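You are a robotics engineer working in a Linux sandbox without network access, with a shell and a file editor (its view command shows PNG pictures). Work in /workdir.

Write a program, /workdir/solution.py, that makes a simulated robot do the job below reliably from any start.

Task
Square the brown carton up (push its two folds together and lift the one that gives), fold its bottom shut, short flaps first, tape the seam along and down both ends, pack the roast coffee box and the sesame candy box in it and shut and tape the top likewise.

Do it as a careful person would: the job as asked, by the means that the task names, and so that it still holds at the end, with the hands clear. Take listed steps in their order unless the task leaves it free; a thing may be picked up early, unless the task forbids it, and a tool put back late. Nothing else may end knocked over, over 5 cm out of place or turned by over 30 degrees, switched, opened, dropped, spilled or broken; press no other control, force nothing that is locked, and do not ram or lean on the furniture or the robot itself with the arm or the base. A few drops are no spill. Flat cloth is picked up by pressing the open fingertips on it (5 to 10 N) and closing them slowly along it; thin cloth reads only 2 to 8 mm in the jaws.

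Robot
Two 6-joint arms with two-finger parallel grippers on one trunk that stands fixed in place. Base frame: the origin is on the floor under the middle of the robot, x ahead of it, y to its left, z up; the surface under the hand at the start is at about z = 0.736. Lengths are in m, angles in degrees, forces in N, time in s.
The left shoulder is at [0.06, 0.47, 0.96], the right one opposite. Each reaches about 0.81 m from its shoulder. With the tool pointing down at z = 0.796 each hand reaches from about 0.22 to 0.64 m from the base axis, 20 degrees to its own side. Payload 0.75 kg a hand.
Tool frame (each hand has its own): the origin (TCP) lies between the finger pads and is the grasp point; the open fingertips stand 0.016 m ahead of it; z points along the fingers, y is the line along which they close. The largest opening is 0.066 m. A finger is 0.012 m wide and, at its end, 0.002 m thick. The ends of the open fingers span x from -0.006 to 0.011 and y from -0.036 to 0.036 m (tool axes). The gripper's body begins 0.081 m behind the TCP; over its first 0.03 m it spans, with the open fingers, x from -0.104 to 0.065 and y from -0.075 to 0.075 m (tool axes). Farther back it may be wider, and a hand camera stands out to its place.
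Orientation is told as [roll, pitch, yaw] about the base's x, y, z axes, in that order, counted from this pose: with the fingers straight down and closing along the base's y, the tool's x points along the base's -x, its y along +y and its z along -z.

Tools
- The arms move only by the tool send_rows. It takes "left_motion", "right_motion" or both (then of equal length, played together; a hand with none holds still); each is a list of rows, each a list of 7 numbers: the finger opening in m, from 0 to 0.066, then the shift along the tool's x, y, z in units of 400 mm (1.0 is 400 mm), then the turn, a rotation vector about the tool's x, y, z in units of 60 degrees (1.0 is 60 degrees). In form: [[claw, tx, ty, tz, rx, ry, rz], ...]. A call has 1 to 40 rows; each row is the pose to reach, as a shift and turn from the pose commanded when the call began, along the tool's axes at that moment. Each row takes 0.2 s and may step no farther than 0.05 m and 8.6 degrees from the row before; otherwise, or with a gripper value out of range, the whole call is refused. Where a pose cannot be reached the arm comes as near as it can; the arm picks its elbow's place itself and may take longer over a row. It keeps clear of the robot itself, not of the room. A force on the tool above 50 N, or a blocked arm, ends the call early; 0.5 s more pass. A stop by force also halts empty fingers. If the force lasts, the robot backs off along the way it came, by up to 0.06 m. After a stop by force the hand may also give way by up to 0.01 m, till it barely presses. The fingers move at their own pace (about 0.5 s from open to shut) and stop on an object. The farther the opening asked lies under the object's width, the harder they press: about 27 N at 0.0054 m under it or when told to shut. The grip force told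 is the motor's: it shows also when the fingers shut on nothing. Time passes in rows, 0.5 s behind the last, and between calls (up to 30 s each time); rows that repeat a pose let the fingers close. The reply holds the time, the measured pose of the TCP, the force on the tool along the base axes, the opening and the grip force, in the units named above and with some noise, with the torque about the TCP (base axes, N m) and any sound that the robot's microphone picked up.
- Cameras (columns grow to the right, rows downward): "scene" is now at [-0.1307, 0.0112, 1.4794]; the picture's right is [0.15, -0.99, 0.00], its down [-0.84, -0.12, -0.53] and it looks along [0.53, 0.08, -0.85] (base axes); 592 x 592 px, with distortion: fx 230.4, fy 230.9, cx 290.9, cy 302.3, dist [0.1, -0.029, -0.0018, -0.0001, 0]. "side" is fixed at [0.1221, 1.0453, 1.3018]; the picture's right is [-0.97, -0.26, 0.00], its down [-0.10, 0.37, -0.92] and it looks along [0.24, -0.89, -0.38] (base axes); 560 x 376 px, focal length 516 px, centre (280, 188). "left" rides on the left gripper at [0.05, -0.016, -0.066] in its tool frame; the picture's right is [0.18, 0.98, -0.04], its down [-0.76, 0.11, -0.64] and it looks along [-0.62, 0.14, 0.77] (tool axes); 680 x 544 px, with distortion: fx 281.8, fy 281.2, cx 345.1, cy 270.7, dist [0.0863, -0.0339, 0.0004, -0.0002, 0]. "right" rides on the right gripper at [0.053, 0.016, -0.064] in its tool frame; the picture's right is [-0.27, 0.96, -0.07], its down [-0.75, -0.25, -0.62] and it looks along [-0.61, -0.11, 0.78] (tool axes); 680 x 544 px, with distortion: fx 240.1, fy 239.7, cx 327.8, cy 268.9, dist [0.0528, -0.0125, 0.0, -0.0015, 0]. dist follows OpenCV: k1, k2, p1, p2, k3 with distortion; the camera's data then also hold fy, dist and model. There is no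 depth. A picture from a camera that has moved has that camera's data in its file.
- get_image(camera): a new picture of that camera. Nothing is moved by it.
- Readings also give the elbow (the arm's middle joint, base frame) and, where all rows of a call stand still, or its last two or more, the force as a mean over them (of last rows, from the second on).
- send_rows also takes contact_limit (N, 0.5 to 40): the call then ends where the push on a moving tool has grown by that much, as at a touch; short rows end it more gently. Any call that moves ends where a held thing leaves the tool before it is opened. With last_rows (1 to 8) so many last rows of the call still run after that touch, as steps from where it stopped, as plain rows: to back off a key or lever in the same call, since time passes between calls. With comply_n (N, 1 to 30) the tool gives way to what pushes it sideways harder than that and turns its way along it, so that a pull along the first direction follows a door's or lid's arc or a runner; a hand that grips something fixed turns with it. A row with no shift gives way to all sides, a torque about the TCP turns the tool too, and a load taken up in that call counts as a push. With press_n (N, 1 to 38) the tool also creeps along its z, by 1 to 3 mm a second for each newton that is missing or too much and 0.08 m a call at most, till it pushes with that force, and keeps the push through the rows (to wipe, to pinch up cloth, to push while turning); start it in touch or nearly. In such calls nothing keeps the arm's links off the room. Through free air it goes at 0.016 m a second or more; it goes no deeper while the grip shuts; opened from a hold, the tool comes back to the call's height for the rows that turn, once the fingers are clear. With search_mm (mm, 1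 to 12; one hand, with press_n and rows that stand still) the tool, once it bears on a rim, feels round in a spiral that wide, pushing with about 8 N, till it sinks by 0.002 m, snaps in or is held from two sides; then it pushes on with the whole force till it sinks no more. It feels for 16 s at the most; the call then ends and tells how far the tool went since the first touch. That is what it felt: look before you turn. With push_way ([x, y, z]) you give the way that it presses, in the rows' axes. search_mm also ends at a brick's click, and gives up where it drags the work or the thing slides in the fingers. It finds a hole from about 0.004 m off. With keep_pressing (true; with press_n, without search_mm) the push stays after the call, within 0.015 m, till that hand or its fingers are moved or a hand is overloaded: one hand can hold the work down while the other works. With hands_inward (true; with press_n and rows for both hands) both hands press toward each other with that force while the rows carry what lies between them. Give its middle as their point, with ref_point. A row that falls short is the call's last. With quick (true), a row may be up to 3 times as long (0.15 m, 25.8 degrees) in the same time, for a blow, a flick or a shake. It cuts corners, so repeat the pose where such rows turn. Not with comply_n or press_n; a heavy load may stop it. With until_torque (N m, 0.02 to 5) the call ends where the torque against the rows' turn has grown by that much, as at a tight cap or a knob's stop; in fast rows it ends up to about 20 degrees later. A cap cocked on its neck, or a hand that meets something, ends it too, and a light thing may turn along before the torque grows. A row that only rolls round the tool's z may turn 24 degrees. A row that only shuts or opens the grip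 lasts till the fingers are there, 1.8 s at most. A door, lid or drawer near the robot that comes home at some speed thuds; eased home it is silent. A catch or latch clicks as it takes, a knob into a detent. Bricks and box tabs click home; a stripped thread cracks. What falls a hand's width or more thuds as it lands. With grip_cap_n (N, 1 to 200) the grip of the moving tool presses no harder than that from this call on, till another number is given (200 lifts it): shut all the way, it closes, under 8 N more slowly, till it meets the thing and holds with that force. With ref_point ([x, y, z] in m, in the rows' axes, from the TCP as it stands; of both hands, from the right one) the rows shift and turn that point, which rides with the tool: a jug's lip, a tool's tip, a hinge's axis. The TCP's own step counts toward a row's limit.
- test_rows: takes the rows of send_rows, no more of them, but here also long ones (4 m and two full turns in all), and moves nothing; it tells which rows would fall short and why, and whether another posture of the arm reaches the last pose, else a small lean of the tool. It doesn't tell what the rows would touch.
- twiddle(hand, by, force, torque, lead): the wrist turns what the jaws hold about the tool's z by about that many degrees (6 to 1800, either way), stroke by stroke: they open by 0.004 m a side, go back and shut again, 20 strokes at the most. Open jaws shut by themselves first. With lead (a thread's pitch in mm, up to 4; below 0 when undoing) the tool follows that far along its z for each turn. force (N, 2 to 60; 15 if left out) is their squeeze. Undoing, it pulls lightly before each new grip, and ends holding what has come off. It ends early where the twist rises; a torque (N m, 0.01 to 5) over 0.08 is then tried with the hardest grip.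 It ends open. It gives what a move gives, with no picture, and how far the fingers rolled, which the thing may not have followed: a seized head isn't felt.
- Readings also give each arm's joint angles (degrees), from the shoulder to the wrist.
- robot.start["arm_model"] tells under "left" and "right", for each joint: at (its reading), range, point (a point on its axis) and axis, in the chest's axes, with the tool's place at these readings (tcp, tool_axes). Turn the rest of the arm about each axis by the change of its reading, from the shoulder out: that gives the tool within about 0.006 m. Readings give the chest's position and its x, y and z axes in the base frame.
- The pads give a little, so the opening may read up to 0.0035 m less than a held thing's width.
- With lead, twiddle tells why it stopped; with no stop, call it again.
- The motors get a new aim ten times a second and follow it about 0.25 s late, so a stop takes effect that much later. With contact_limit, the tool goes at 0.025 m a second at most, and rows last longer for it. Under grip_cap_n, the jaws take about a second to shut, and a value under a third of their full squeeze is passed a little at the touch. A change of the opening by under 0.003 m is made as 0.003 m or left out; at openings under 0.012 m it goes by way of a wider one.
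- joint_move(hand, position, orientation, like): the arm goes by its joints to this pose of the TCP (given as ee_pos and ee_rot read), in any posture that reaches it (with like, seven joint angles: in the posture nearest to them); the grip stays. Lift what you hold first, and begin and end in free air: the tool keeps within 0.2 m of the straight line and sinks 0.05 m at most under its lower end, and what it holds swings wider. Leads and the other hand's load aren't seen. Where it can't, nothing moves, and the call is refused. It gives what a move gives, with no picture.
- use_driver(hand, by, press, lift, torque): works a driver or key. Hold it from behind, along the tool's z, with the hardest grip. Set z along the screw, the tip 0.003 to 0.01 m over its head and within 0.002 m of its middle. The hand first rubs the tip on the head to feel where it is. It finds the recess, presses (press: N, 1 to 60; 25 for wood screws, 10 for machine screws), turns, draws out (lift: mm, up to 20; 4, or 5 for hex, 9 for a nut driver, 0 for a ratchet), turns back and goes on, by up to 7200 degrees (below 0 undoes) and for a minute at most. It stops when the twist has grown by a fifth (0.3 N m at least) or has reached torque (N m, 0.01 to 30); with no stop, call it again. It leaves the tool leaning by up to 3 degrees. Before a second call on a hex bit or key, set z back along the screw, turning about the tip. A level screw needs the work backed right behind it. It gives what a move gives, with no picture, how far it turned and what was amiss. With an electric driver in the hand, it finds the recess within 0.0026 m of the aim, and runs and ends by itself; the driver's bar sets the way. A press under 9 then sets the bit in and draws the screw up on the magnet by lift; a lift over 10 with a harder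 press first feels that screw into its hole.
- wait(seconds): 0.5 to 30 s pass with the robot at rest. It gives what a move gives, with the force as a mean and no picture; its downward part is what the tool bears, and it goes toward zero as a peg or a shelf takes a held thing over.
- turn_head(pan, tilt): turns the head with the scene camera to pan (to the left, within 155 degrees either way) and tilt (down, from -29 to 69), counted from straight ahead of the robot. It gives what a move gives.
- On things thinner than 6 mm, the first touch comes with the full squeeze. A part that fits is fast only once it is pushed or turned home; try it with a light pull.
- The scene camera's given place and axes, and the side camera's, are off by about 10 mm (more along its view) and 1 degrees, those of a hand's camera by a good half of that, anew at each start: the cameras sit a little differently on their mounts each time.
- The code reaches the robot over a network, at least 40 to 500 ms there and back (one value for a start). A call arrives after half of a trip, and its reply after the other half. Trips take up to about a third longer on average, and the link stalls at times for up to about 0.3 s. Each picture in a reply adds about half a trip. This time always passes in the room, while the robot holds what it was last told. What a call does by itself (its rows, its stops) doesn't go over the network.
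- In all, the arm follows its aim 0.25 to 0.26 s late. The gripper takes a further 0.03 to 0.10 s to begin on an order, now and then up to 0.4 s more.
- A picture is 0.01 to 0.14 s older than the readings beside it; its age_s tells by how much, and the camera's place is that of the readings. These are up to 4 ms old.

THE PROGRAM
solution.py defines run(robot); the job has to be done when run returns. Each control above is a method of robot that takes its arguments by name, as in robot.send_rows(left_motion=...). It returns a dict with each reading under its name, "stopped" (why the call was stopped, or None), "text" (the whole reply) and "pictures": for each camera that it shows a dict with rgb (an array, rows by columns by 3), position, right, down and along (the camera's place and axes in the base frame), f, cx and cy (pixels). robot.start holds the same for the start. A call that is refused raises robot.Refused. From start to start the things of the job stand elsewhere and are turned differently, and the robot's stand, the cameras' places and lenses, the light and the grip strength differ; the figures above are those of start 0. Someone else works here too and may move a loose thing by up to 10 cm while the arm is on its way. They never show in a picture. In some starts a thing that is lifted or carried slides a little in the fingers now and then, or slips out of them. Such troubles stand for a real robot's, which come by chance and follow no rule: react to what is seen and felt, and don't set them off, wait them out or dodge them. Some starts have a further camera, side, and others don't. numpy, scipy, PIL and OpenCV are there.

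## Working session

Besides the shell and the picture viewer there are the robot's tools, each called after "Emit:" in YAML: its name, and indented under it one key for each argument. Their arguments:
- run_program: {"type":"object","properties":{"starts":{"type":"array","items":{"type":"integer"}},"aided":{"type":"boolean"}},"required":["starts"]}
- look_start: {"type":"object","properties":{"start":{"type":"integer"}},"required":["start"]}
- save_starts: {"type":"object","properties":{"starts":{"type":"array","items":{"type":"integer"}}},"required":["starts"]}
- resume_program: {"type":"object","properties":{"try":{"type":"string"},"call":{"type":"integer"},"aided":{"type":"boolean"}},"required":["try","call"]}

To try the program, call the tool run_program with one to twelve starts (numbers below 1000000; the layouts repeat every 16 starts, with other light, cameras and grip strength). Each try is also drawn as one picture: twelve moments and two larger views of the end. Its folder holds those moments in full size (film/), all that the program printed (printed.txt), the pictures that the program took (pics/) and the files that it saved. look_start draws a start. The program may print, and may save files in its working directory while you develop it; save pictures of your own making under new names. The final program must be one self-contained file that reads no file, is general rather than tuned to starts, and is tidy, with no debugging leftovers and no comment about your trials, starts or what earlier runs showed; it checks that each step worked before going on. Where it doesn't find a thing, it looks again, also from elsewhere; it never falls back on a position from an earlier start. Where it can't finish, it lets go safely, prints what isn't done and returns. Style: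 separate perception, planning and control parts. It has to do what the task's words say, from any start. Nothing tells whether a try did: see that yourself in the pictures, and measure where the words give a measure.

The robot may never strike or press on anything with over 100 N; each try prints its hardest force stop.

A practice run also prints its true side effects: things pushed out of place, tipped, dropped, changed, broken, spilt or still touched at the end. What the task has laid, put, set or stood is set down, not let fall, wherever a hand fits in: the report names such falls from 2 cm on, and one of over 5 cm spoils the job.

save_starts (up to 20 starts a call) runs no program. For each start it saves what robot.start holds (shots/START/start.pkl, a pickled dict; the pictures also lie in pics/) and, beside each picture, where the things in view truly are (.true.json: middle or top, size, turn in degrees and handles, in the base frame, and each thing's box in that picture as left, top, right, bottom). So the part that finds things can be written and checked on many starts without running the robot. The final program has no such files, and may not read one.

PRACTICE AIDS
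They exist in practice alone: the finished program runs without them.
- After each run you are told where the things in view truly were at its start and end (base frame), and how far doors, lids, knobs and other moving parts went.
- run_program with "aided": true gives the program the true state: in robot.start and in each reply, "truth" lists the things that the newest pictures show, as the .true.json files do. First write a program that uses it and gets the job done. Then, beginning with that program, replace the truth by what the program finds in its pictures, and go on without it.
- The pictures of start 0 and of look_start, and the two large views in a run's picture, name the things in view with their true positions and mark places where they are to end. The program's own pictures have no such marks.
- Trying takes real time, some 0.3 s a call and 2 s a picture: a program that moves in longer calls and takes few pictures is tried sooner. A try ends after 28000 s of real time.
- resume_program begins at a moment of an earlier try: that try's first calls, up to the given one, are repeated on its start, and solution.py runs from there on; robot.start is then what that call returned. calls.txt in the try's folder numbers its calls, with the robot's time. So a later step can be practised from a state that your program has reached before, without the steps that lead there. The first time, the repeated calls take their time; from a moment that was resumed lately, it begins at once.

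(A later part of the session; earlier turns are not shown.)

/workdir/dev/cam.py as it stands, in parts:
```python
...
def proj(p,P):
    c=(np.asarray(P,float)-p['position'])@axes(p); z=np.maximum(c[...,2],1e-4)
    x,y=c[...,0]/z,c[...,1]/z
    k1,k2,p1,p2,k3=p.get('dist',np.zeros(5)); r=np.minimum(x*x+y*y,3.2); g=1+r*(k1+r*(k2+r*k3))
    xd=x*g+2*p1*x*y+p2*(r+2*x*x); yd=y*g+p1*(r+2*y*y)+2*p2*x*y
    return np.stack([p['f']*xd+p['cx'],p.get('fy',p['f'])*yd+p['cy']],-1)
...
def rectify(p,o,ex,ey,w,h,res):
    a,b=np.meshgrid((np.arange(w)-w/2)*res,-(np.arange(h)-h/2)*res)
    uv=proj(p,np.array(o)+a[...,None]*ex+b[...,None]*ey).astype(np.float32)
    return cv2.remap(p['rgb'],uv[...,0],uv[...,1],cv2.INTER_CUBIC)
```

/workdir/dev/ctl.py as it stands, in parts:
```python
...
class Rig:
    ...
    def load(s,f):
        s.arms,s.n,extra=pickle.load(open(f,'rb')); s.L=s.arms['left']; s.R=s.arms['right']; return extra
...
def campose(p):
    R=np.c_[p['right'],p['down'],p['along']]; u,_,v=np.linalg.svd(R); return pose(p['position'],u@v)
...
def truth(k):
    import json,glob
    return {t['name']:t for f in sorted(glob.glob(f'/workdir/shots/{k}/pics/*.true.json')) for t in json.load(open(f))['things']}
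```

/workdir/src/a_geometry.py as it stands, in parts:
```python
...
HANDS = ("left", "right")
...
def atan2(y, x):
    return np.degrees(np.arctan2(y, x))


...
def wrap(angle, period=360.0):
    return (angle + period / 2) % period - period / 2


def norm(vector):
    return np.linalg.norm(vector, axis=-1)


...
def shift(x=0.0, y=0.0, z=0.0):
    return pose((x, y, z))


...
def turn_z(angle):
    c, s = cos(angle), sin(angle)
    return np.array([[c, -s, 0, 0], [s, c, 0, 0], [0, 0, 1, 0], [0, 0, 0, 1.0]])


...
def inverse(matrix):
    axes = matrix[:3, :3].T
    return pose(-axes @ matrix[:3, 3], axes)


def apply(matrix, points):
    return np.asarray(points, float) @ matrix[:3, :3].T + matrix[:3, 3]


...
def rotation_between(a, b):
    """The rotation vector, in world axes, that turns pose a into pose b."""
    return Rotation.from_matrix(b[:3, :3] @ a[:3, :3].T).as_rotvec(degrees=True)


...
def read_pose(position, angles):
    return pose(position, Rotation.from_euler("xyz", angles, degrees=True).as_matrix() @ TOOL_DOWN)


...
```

```bash
cd /workdir && python3 - <<'E'
import sys; sys.path.insert(0,'dev')
from ctl import *
np.set_printoptions(precision=2)
A=[]
for k in range(16):
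    t={**truth(k),**truth(k+16)}
    def b(n): x=t.get(n); return '-' if not x else f"{x['centre'][0]:.2f},{x['centre'][1]:.2f},{x['yaw']:.0f}"
    o=''
    for j in(k,k+16):
        s=pickle.load(open(f'shots/{j}/start.pkl','rb')); P=s['pictures']; p=P['scene']
        A.append([*p['position'],*p['rgb'].shape[:2],p['f'],*s['head pan, tilt'],P['left']['f'],P['right']['f'],*P['left']['rgb'].shape[:2],'side' in P,*s['left_ee_pos'],*s['right_ee_pos']])
        u=truth(j); o+=f" {u.get('brown carton inside',{}).get('size')} z{u.get('brown carton inside',{}).get('top',u.get('brown carton inside',{}).get('centre'))} cof{u.get('roast coffee box',{}).get('size')}"
    print(k,b('brown carton'),'g',b('red tape gun'),'l',b('carton leaflet'),o)
A=np.array(A,float); print(A.min(0),A.max(0),sep='\n')
for k in (0,3,7,16,19):
    s=pickle.load(open(f'shots/{k}/start.pkl','rb'))
    print(k,*[(lambda M:f"{(M[:3,3]*1e3).round()} {M[:3,2]}")(inverse(read_pose(s[h+'_ee_pos'],s[h+'_ee_rot']))@campose(s['pictures'][h])) for h in HANDS],truth(k).get('red tape gun',{}).get('size'))
print([k for k in s['pictures']['scene']], sorted({n for k in range(32) for n in truth(k) if 'brown' not in n}))
E
```

```text
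0 0.42,-0.12,-113 g 0.42,-0.53,-29 l 0.73,-0.26,-95  [0.208, 0.138] z[0.383, -0.102, 0.815] cof[0.129, 0.056, 0.064] [0.208, 0.138] z[0.383, -0.102, 0.815] cof[0.129, 0.056, 0.064]
1 0.35,-0.01,-109 g 0.49,-0.41,14 l 0.76,-0.11,-88  [0.208, 0.138] z[0.313, 0.005, 0.821] cof[0.124, 0.054, 0.062] [0.208, 0.138] z[0.313, 0.005, 0.821] cof[0.124, 0.054, 0.062]
2 - g 0.51,-0.47,14 l -  [0.208, 0.138] z[0.343, -0.144, 0.811] cof[0.13, 0.056, 0.065] [0.208, 0.138] z[0.343, -0.144, 0.811] cof[0.13, 0.056, 0.065]
3 0.50,0.01,-99 g - l -  [0.208, 0.138] z[0.453, 0.013, 0.813] cof[0.128, 0.055, 0.064] [0.208, 0.138] z[0.453, 0.013, 0.813] cof[0.128, 0.055, 0.064]
4 0.54,-0.14,-99 g 0.46,-0.45,-39 l 0.78,-0.33,-100  [0.208, 0.138] z[0.491, -0.133, 0.821] cof[0.112, 0.049, 0.056] [0.208, 0.138] z[0.491, -0.133, 0.821] cof[0.112, 0.049, 0.056]
5 0.44,-0.09,-125 g 0.41,-0.43,-5 l -  [0.208, 0.138] z[0.403, -0.06, 0.824] cof[0.121, 0.052, 0.06] [0.208, 0.138] z[0.403, -0.06, 0.824] cof[0.121, 0.052, 0.06]
6 0.50,-0.17,-107 g 0.52,-0.53,-2 l -  [0.208, 0.138] z[0.457, -0.152, 0.81] cof[0.117, 0.051, 0.059] [0.208, 0.138] z[0.457, -0.152, 0.81] cof[0.117, 0.051, 0.059]
7 - g 0.48,-0.60,-38 l 0.81,-0.32,-95  [0.208, 0.138] z[0.361, -0.193, 0.821] cof[0.128, 0.055, 0.064] [0.208, 0.138] z[0.361, -0.193, 0.821] cof[0.128, 0.055, 0.064]
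8 0.35,-0.16,-106 g 0.35,-0.55,5 l 0.70,-0.28,-92  [0.208, 0.138] z[0.312, -0.149, 0.809] cof[0.112, 0.048, 0.056] [0.208, 0.138] z[0.312, -0.149, 0.809] cof[0.112, 0.048, 0.056]
9 0.38,-0.10,-29 g - l -  [0.208, 0.138] z[0.353, -0.143, 0.816] cof[0.114, 0.049, 0.057] [0.208, 0.138] z[0.353, -0.143, 0.816] cof[0.114, 0.049, 0.057]
10 0.31,0.00,-93 g - l 0.66,-0.03,-97  [0.208, 0.138] z[0.269, 0.003, 0.823] cof[0.115, 0.05, 0.058] [0.208, 0.138] z[0.269, 0.003, 0.823] cof[0.115, 0.05, 0.058]
11 0.49,-0.17,-79 g 0.51,-0.51,-25 l -  [0.208, 0.138] z[0.446, -0.183, 0.81] cof[0.124, 0.054, 0.062] [0.208, 0.138] z[0.446, -0.183, 0.81] cof[0.124, 0.054, 0.062]
12 - g - l -  [0.208, 0.138] z[0.577, -0.158, 0.824] cof[0.122, 0.053, 0.061] [0.208, 0.138] z[0.577, -0.158, 0.824] cof[0.122, 0.053, 0.061]
13 0.44,0.00,-82 g 0.45,-0.44,41 l 0.73,-0.17,-90  [0.208, 0.138] z[0.394, -0.005, 0.828] cof[0.117, 0.051, 0.059] [0.208, 0.138] z[0.394, -0.005, 0.828] cof[0.117, 0.051, 0.059]
14 0.33,-0.13,-95 g 0.43,-0.59,-2 l 0.78,-0.17,-89  [0.208, 0.138] z[0.282, -0.13, 0.814] cof[0.118, 0.051, 0.059] [0.208, 0.138] z[0.282, -0.13, 0.814] cof[0.118, 0.051, 0.059]
15 0.38,-0.03,-83 g 0.51,-0.43,60 l 0.77,-0.03,-80  [0.208, 0.138] z[0.335, -0.034, 0.824] cof[0.125, 0.054, 0.062] [0.208, 0.138] z[0.335, -0.034, 0.824] cof[0.125, 0.054, 0.062]
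[ -0.14  -0.02   1.47 592.   592.   217.6  -17.9   41.4  222.4  232.3  544.   680.     1.     0.28   0.04   0.95   0.28  -0.4    0.96]
[ -0.11   0.02   1.5  592.   592.   326.4   16.6   65.4  312.7  315.8  544.   680.     1.     0.41   0.69   1.09   0.46  -0.05   1.08]
0 [ 50. -17. -66.] [-0.62  0.14  0.77] [ 53.  16. -63.] [-0.61 -0.11  0.78] [0.307, 0.125, 0.058]
3 [ 49. -14. -64.] [-0.52  0.15  0.84] [ 49.  18. -61.] [-0.64 -0.17  0.75] None
7 [ 54. -22. -67.] [-0.51  0.17  0.84] [ 49.  10. -63.] [-0.6  -0.17  0.78] [0.307, 0.125, 0.058]
16 [ 54. -17. -65.] [-0.63  0.13  0.77] [ 56.  14. -65.] [-0.55 -0.15  0.82] [0.307, 0.125, 0.058]
19 [ 48. -13. -65.] [-0.51  0.12  0.85] [ 51.  17. -63.] [-0.58 -0.17  0.8 ] None
['position', 'right', 'down', 'along', 'f', 'cx', 'cy', 'fy', 'dist', 'model', 'age_s', 'rgb'] ['carton leaflet', 'green lantern pane', 'pine pane holder', 'red lantern pane', 'red tape gun', 'roast coffee box', 'sesame candy box', 'yellow lantern pane']
```

```bash
cd /workdir
python3 - <<'E'
import sys; sys.path.insert(0,'dev')
from ctl import *; import cam
T=[]
for k in range(16):
    t={**truth(k),**truth(k+16)}; p=pickle.load(open(f'shots/{k+16}/start.pkl','rb'))['pictures']['scene']; p={a:np.array(b) if isinstance(b,list) else b for a,b in p.items()}
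    im=cam.rectify(p,(0.5,0,0.74),-Y,X,460,240,1/300)[:,:,::-1].copy()
    for y in(-.4,0,.4): cv2.line(im,(int(230-y*300),0),(int(230-y*300),240),(255,0,0),1)
    for x in(.3,.6): cv2.line(im,(0,int(120-(x-.5)*300)),(460,int(120-(x-.5)*300)),(255,0,0),1)
    cv2.putText(im,str(k+16),(3,14),0,.5,(0,0,255)); T.append(im); o=''
    for n in('roast coffee box','sesame candy box'):
        if n in t: c=np.array(t[n]['centre']); d=c[:2]-[.06,.47]; o+=f" | {c[:2]} r={norm(d):.2f} rel={wrap(t[n]['yaw']-atan2(d[1],d[0]),180):.0f} {t[n]['size']}"
    print(k,o)
cv2.imwrite('/tmp/m.png',np.vstack([np.hstack(T[i:i+4]) for i in range(0,16,4)]))
E
```

```text
0  | [0.576 0.08 ] r=0.65 rel=23 [0.129, 0.056, 0.064] | [0.372 0.085] r=0.50 rel=29 [0.118, 0.054, 0.043]
1  | [0.574 0.076] r=0.65 rel=-5 [0.124, 0.054, 0.062] | [0.395 0.201] r=0.43 rel=-46 [0.114, 0.052, 0.041]
2  | [0.629 0.127] r=0.66 rel=-35 [0.13, 0.056, 0.065] | [0.382 0.055] r=0.53 rel=23 [0.119, 0.054, 0.043]
3  | [0.394 0.18 ] r=0.44 rel=21 [0.128, 0.055, 0.064] | [0.571 0.158] r=0.60 rel=25 [0.117, 0.053, 0.043]
4  | [0.572 0.075] r=0.65 rel=-89 [0.112, 0.049, 0.056] | [0.411 0.188] r=0.45 rel=50 [0.103, 0.047, 0.037]
5  | [0.331 0.27 ] r=0.34 rel=-53 [0.121, 0.052, 0.06] | [0.546 0.15 ] r=0.58 rel=0 [0.111, 0.05, 0.04]
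6  | [0.357 0.103] r=0.47 rel=-82 [0.117, 0.051, 0.059] | [0.501 0.174] r=0.53 rel=-57 [0.107, 0.049, 0.039]
7  | [0.41  0.041] r=0.55 rel=-11 [0.128, 0.055, 0.064] | [ 0.589 -0.058] r=0.75 rel=-53 [0.117, 0.053, 0.043]
8  | [0.484 0.013] r=0.62 rel=46 [0.112, 0.048, 0.056] | [0.359 0.098] r=0.48 rel=56 [0.102, 0.047, 0.037]
9  | [0.578 0.057] r=0.66 rel=-21 [0.114, 0.049, 0.057] | [0.268 0.178] r=0.36 rel=85 [0.104, 0.047, 0.038]
10  | [0.466 0.203] r=0.49 rel=86 [0.115, 0.05, 0.058] | [0.344 0.19 ] r=0.40 rel=-64 [0.106, 0.048, 0.038]
11  | [0.435 0.082] r=0.54 rel=11 [0.124, 0.054, 0.062] | [0.325 0.111] r=0.45 rel=-70 [0.114, 0.052, 0.041]
12  | [0.406 0.014] r=0.57 rel=-23 [0.122, 0.053, 0.061] | [0.517 0.035] r=0.63 rel=36 [0.111, 0.051, 0.041]
13  | [0.279 0.153] r=0.39 rel=-14 [0.117, 0.051, 0.059] | [0.445 0.181] r=0.48 rel=49 [0.107, 0.049, 0.039]
14  | [0.301 0.06 ] r=0.48 rel=56 [0.118, 0.051, 0.059] | [ 0.468 -0.005] r=0.63 rel=45 [0.109, 0.049, 0.039]
15  | [0.384 0.143] r=0.46 rel=86 [0.125, 0.054, 0.062] | [0.259 0.225] r=0.32 rel=-41 [0.114, 0.052, 0.042]
```

View /tmp/m.png

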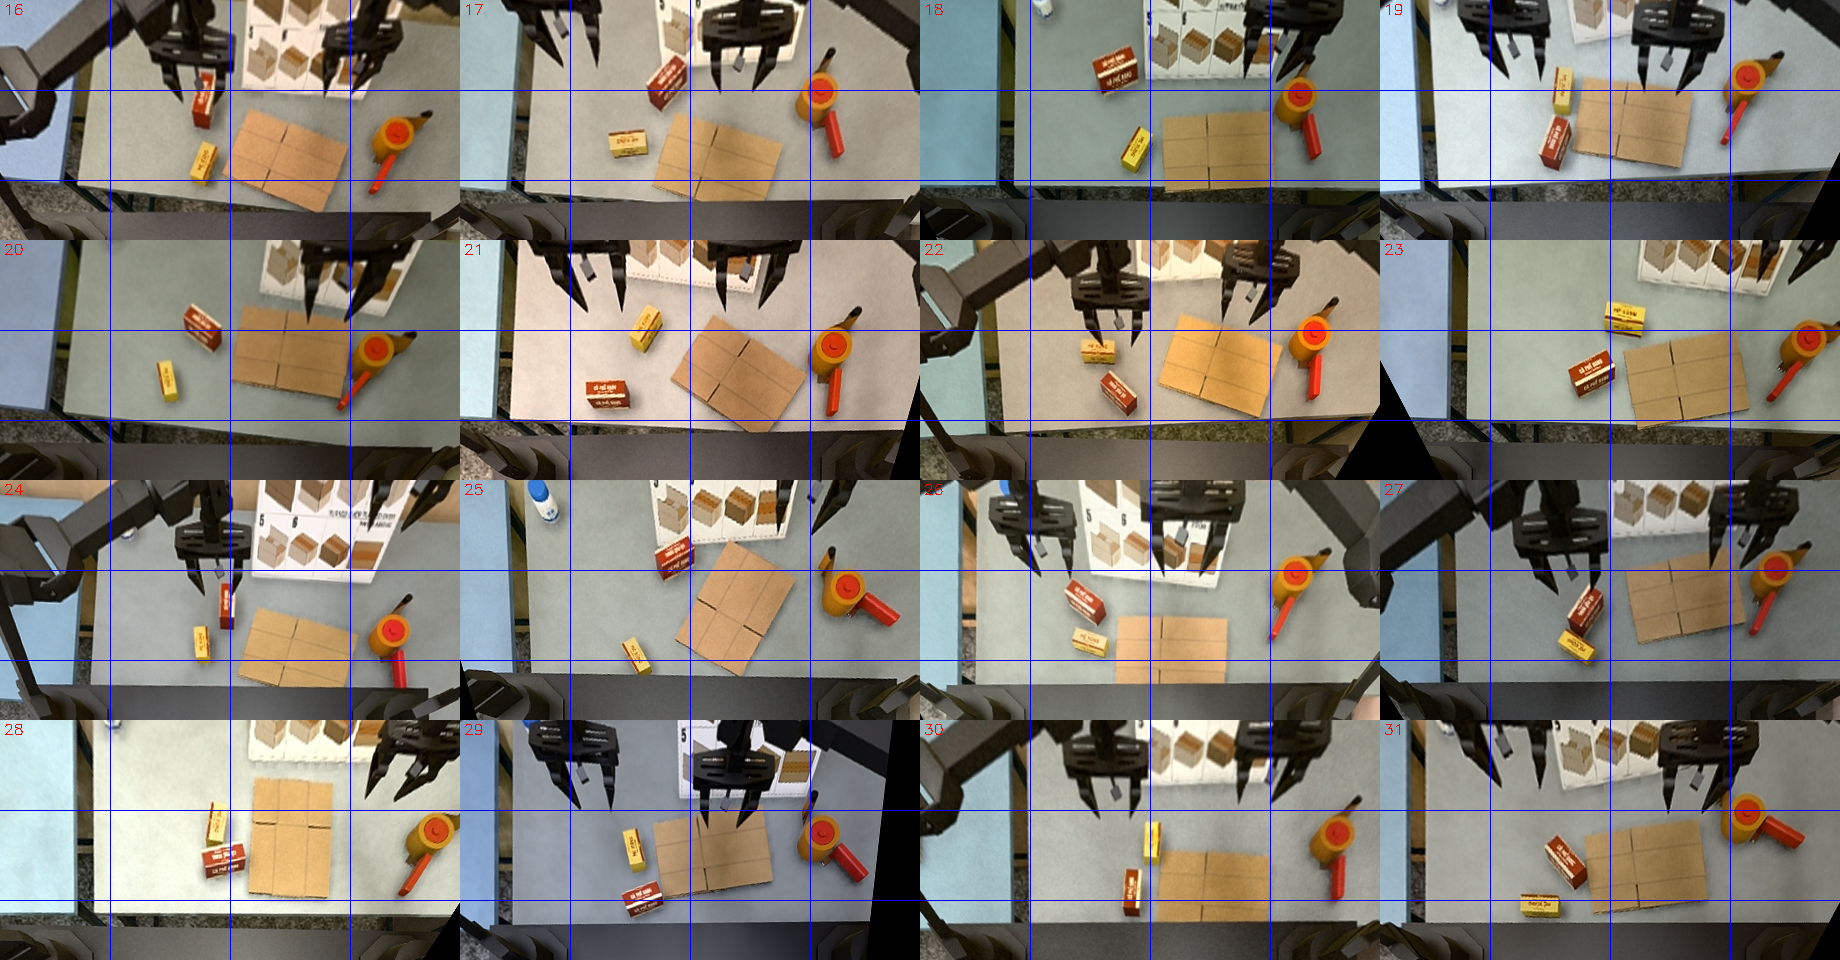

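```bash
cd /workdir && python3 - <<'E'
import sys; sys.path.insert(0,'dev')
from ctl import *
s,log=pickle.load(open('runs/004_start1/cal.pkl','rb')); s2,log2=pickle.load(open('runs/004_start13/cal.pkl','rb'))
print(len(log),log[0].keys())
T=[l['r']['pictures'][l['h']]['rgb'][:,:,::-1] for l in(log[3],log[12],log2[8])]
for k,h in((1,'right'),(14,'left'),(20,'right')): T.append(pickle.load(open(f'shots/{k}/start.pkl','rb'))['pictures'][h]['rgb'][:,:,::-1])
cv2.imwrite('/tmp/m.png',cv2.resize(np.vstack([np.hstack(T[:3]),np.hstack(T[3:])]),None,fx=.85,fy=.85,interpolation=cv2.INTER_AREA))
E
```

```text
56 dict_keys(['h', 'qc', 'r'])
```

View /tmp/m.png

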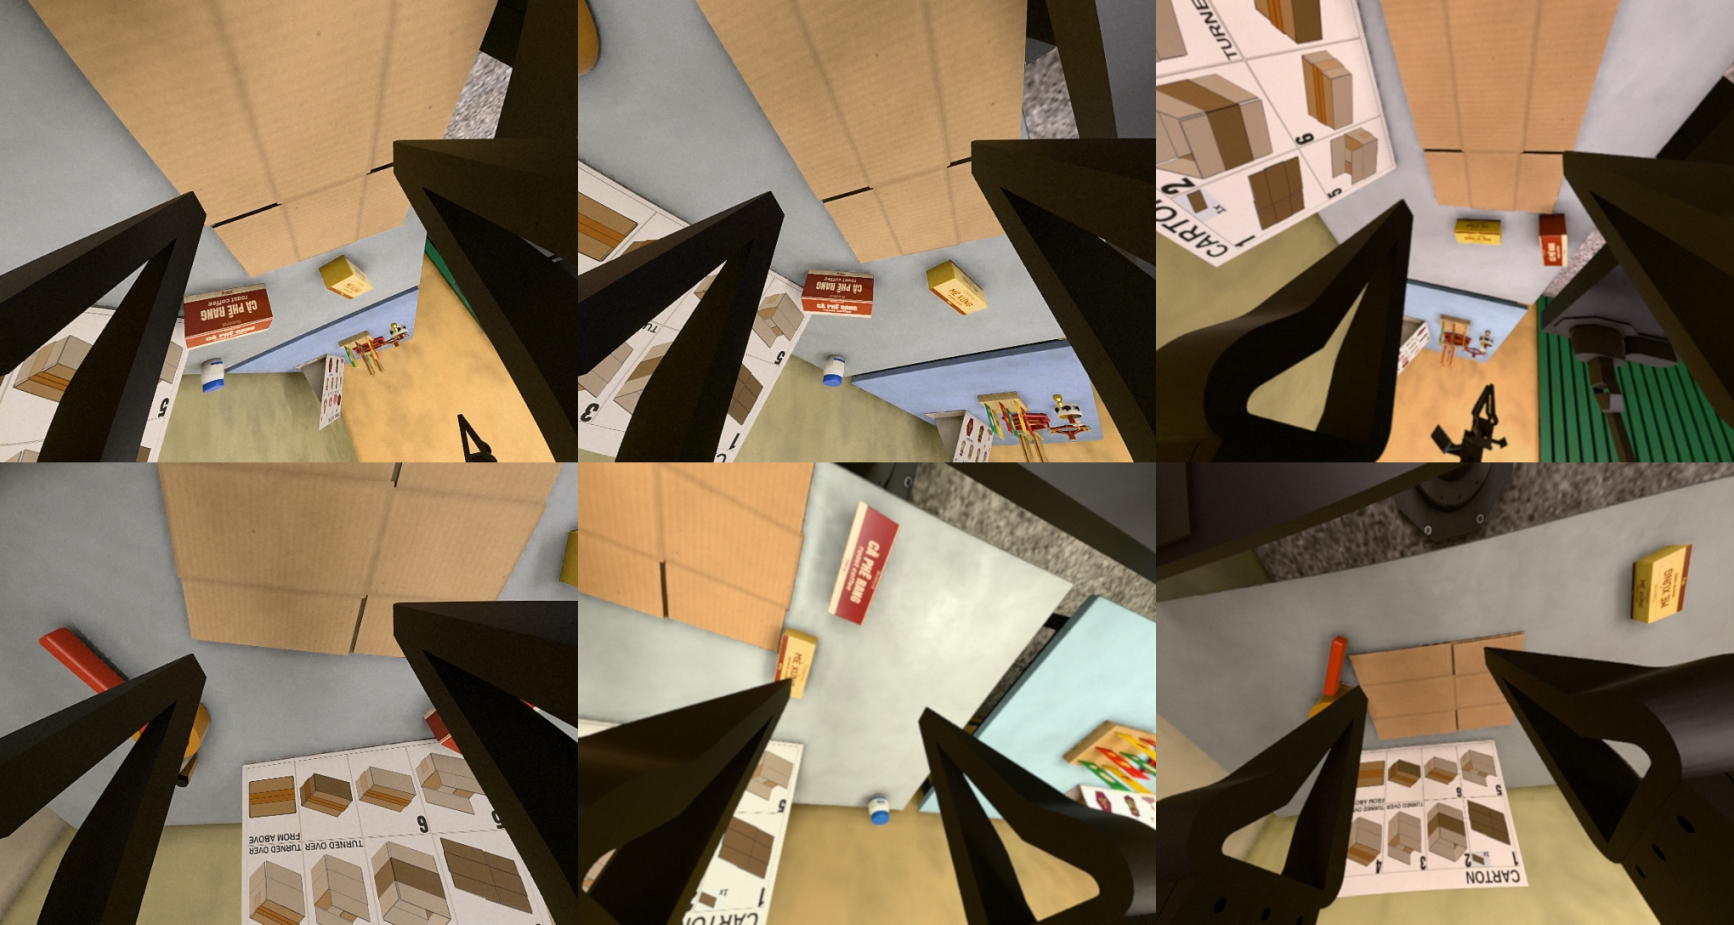

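```bash
cd /workdir && python3 - <<'E'
import sys; sys.path.insert(0,'dev')
from ctl import *; import cam
np.set_printoptions(precision=2)
G=np.array([[x,y,.74] for x in np.arange(.3,.7,.01) for y in np.arange(-.4,.4,.01)])
def col(p,P):
    uv=cam.proj(p,P).round().astype(int); h,w=p['rgb'].shape[:2]; ok=(uv>=0).all(1)&(uv[:,0]<w)&(uv[:,1]<h)&((P-p['position'])@p['along']>.05); return p['rgb'][uv[ok,1],uv[ok,0]].astype(float)+2
def white(p):
    c=col(p,G); c=c[c.sum(1)>0.6*np.percentile(c.sum(1),85)]; w=np.log(c[:,0]/c[:,2]); a,b=np.percentile(w,[5,50]); return np.median(c[(w>=a)&(w<=b)],0)
fix=lambda p:{a:np.array(b) if isinstance(b,list) else b for a,b in p.items()}
s,log=pickle.load(open('runs/004_start1/cal.pkl','rb'))
print([white(fix(l['r']['pictures'][l['h']])).astype(int).tolist() for l in log[::4]])
S={}
for k in range(32):
    t={**truth(k%16),**truth(k%16+16)}; p=fix(pickle.load(open(f'shots/{k}/start.pkl','rb'))['pictures']['scene']); W=white(p); S.setdefault('white',[]).append(W)
    def add(n,c,r,pick):
        C=col(p,np.array(c)+np.random.uniform(-r,r,(300,3))*[1,1,0])/W; L=np.log(C); F=np.c_[L[:,0]-L[:,2],(C[:,0]-C[:,1])/np.maximum(C[:,0]-C[:,2],.01),C[:,0]]; F=F[F[:,0]>np.percentile(F[:,0],pick)]; S.setdefault(n,[]).append(np.median(F,0))
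    if 'brown carton' in t: add('carton',t['brown carton']['centre'],.05,10)
    for n in('roast coffee box','sesame candy box'): add(n,t[n]['centre'],.025,50)
    if 'red tape gun' in t:
        N=shift(*t['red tape gun']['centre'])@turn_z(t['red tape gun']['yaw']); add('handle',apply(N,(-.1,-.017,0)),.02,70); add('roll',apply(N,(.039,.01,.03))+[-.04,.035,0],.01,30)
for n,v in S.items(): print(n,*np.percentile(v,[0,5,50,95,100],axis=0).T)
E
```

```text
[[186, 184, 179], [191, 155, 114], [173, 171, 166], [172, 170, 164], [183, 180, 176], [185, 183, 177], [151, 149, 143], [177, 188, 171], [158, 166, 150], [162, 172, 157], [173, 183, 167], [161, 171, 155], [164, 174, 158], [162, 172, 156]]
white [129.  139.1 179.  236.1 257. ] [134.  146.  177.5 228.7 249. ] [131.   134.65 163.5  205.95 230.  ]
carton [0.42 0.53 0.58 0.74 0.78] [0.38 0.42 0.49 0.56 0.57] [0.8  0.87 1.05 1.22 1.24]
roast coffee box [0.65 0.72 1.29 2.25 2.56] [0.58 0.59 0.7  0.77 0.8 ] [0.51 0.52 0.83 1.07 1.11]
sesame candy box [0.6  0.74 1.2  1.89 3.49] [0.22 0.25 0.33 0.41 0.48] [0.73 0.77 1.12 1.48 1.72]
handle [1.4  1.49 2.19 3.31 3.46] [0.77 0.77 0.86 0.94 0.97] [0.65 0.67 0.87 1.22 1.25]
roll [1.58 1.68 2.47 4.28 4.44] [0.36 0.36 0.46 0.8  0.97] [0.57 0.73 0.91 1.2  1.21]
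```

```bash
cd /workdir && cat dev/coll.py; ls runs/01[2-6]_start*/shot_*.pkl | tr '\n' ' ' | sed 's/runs\///g; s/shot_//g; s/.pkl//g'; python3 - <<'E'
import sys; sys.path.insert(0,'dev')
from ctl import *
for k in(1,13):
    c=pickle.load(open(f'dev/cal{k}.pkl','rb')); s=pickle.load(open(f'shots/{k}/start.pkl','rb')); print(c.keys(),c['trunk'][:3,3],rotation_between(np.eye(4),c['trunk']))
    for h in HANDS:
        M=inverse(read_pose(s[h+'_ee_pos'],s[h+'_ee_rot']))@campose(s['pictures'][h]); print(c[h]['off'],(c[h]['cam']-M)[:3,3]*1e3,rotation_between(M,c[h]['cam']))
E
```

```text
"""design-time clearance model"""
from ctl import *
from scipy.spatial import cKDTree
def boxpts(lo,hi,d=0.004):
    ax=[np.linspace(a,b,max(2,int((b-a)/d)+2)) for a,b in zip(lo,hi)]; G=np.stack(np.meshgrid(*ax,indexing='ij'),-1)
    m=np.ones(G.shape[:3],bool); m[1:-1,1:-1,1:-1]=False; return G[m]
def finger():
    P=[]
    for z in np.linspace(0.016,-0.072,30):
        x0=np.interp(-z,[-.016,.048,.055,.072],[-.003,-.028,-.019,-.019]); x1=np.interp(-z,[-.016,.048,.055,.072],[.008,.028,.019,.019])
        y1=np.interp(-z,[-.016,.03,.05,.072],[.002,.022,.027,.027]); y0=(0.016-z)*0.084
        P+=[(x,y,z) for x in np.linspace(x0,x1,9) for y in(y0,y1)]
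    return np.array(P)
FI=finger(); RAIL=np.r_[boxpts((-.025,-.075,-.098),(.025,.075,-.072)),boxpts((-.038,-.02,-.135),(.02,.02,-.072))]; D4=boxpts((-.11,-.023,-.135),(-.057,.023,-.091))
WR=np.array([(0.035*cos(a),0.035*sin(a),z) for a in range(0,360,12) for z in np.arange(-.235,-.135,.005)])
def hand(T,gap,side):
    s=-1 if side=='left' else 1; F=FI+[0,gap/2,0]; F=np.r_[F,F*[1,-1,1]]; t=F[:,2]>0.006
    return {k:apply(T,v) for k,v in dict(tip=F[t],fing=F[~t],rail=RAIL,d405=D4,cam=boxpts((.04,s*.016-.016,-.095),(.073,s*.016+.016,-.06)),wrist=WR).items()}
def panels(S,th=90,up=(0,0,0,0),down=(0,0,0,0)):
    """S: centre of the walls, x along the front wall; angles: left,right,front,back"""
    e=0.075*np.array([cos(th),sin(th),0]); out={}
    for i,(n,p,a,w,h) in enumerate((('L',-0.11*X,th-90,.075,.0465),('R',0.11*X,th+90,.075,.0465),('F',-e,90,.11,.0505),('B',e,-90,.11,.0505))):
        W=S@shift(*p)@turn_z(a)@shift(-0.002); out[n]=(W,np.array([.002,w,h]))
        out[n+'up']=(W@shift(0,0,h)@turn_y(up[i])@shift(0,0,.0383),np.array([.002,w-.002,.0383]))
        out[n+'dn']=(W@shift(0,0,-h)@turn_y(-down[i])@shift(0,0,-.0383),np.array([.002,w-.002,.0383]))
    return out
def sdf(P,B,h):
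    q=np.abs(apply(inverse(B),P))-h; return norm(np.maximum(q,0))+np.minimum(q.max(1),0)
def report(H,PN,lim=0.015,zt=0.7427):
    o=[]; PN=dict(PN,table=(shift(0,0,zt-1),np.ones(3)),plate=(shift(-.82,0,.8165),np.array([1,1,.0165])))
    for k,P in H.items():
        for n,(B,h) in PN.items():
            d=sdf(P,B,h).min()
            if d<lim: o.append(f'{k}-{n} {d*1e3:.0f}')
    return ', '.join(o)
def between(A,B,lim=0.02):
    o=[]
    for k,P in A.items():
        t=cKDTree(P)
        for n,Q in B.items():
            d=t.query(Q,distance_upper_bound=lim)[0].min()
            if d<lim: o.append(f'{k}/{n} {d*1e3:.0f}')
    return ', '.join(o)
_S=pickle.load(open('/workdir/shots/1/start.pkl','rb')); KIN={h:Kinematics(_S['arm_model'][h],_S['chest position']) for h in HANDS}
def reach(h,T):
    k=KIN[h]; q=k.solve(T); return f"{norm(T[:3,3]-T[:3,2]*k.hand-k.shoulder):.3f} {None if q is None else q.round().astype(int)}"
def check(tag,PN,L=None,R=None,lg=0,rg=0):
    o=[tag]; H={}
    for h,T,gp in(('left',L,lg),('right',R,rg)):
        if T is not None: H[h]=hand(T,gp,h); o.append(f'  {h[0]} {reach(h,T)} {report(H[h],PN)}')
    if len(H)==2 and between(*H.values()): o.append('  LR '+between(*H.values()))
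    print('\n'.join(o))
013_start1/g1 013_start1/g2 014_start1/g1 014_start1/g2 014_start1/g3 014_start1/g4 014_start1/g5 014_start1/h0 014_start1/h1 014_start1/h2 014_start1/s 015_start1/h0 015_start1/h1 015_start1/h2 015_start1/s 016_start1/a0 016_start1/a1 016_start1/a2 016_start1/b0 016_start1/b1 016_start1/b2 016_start1/c0 016_start1/c1 016_start1/c2 dict_keys(['trunk', 'left', 'right']) [-0.008  0.003  0.002] [ 0.168  0.626 -0.317]
[ 0.467 -0.34  -0.191 -2.107  1.251  1.674] [ 0.908 -1.896  7.821] [ 0.402  0.301 -0.163]
[ 0.26  -0.368 -0.334 -0.265  0.669 -1.638] [-10.309   0.425   2.935] [ 0.095 -0.951 -0.23 ]
dict_keys(['trunk', 'left', 'right']) [ 0.004  0.006 -0.   ] [ 0.137 -0.153 -1.506]
[-1.658  0.045  0.072  0.857  3.607 -1.506] [-2.156 -1.254  2.823] [-0.099 -0.291  0.194]
[ 0.873 -0.018  0.199  0.839 -3.035 -0.78 ] [ 5.082 -4.214 -3.348] [-0.202 -0.563 -0.005]
```

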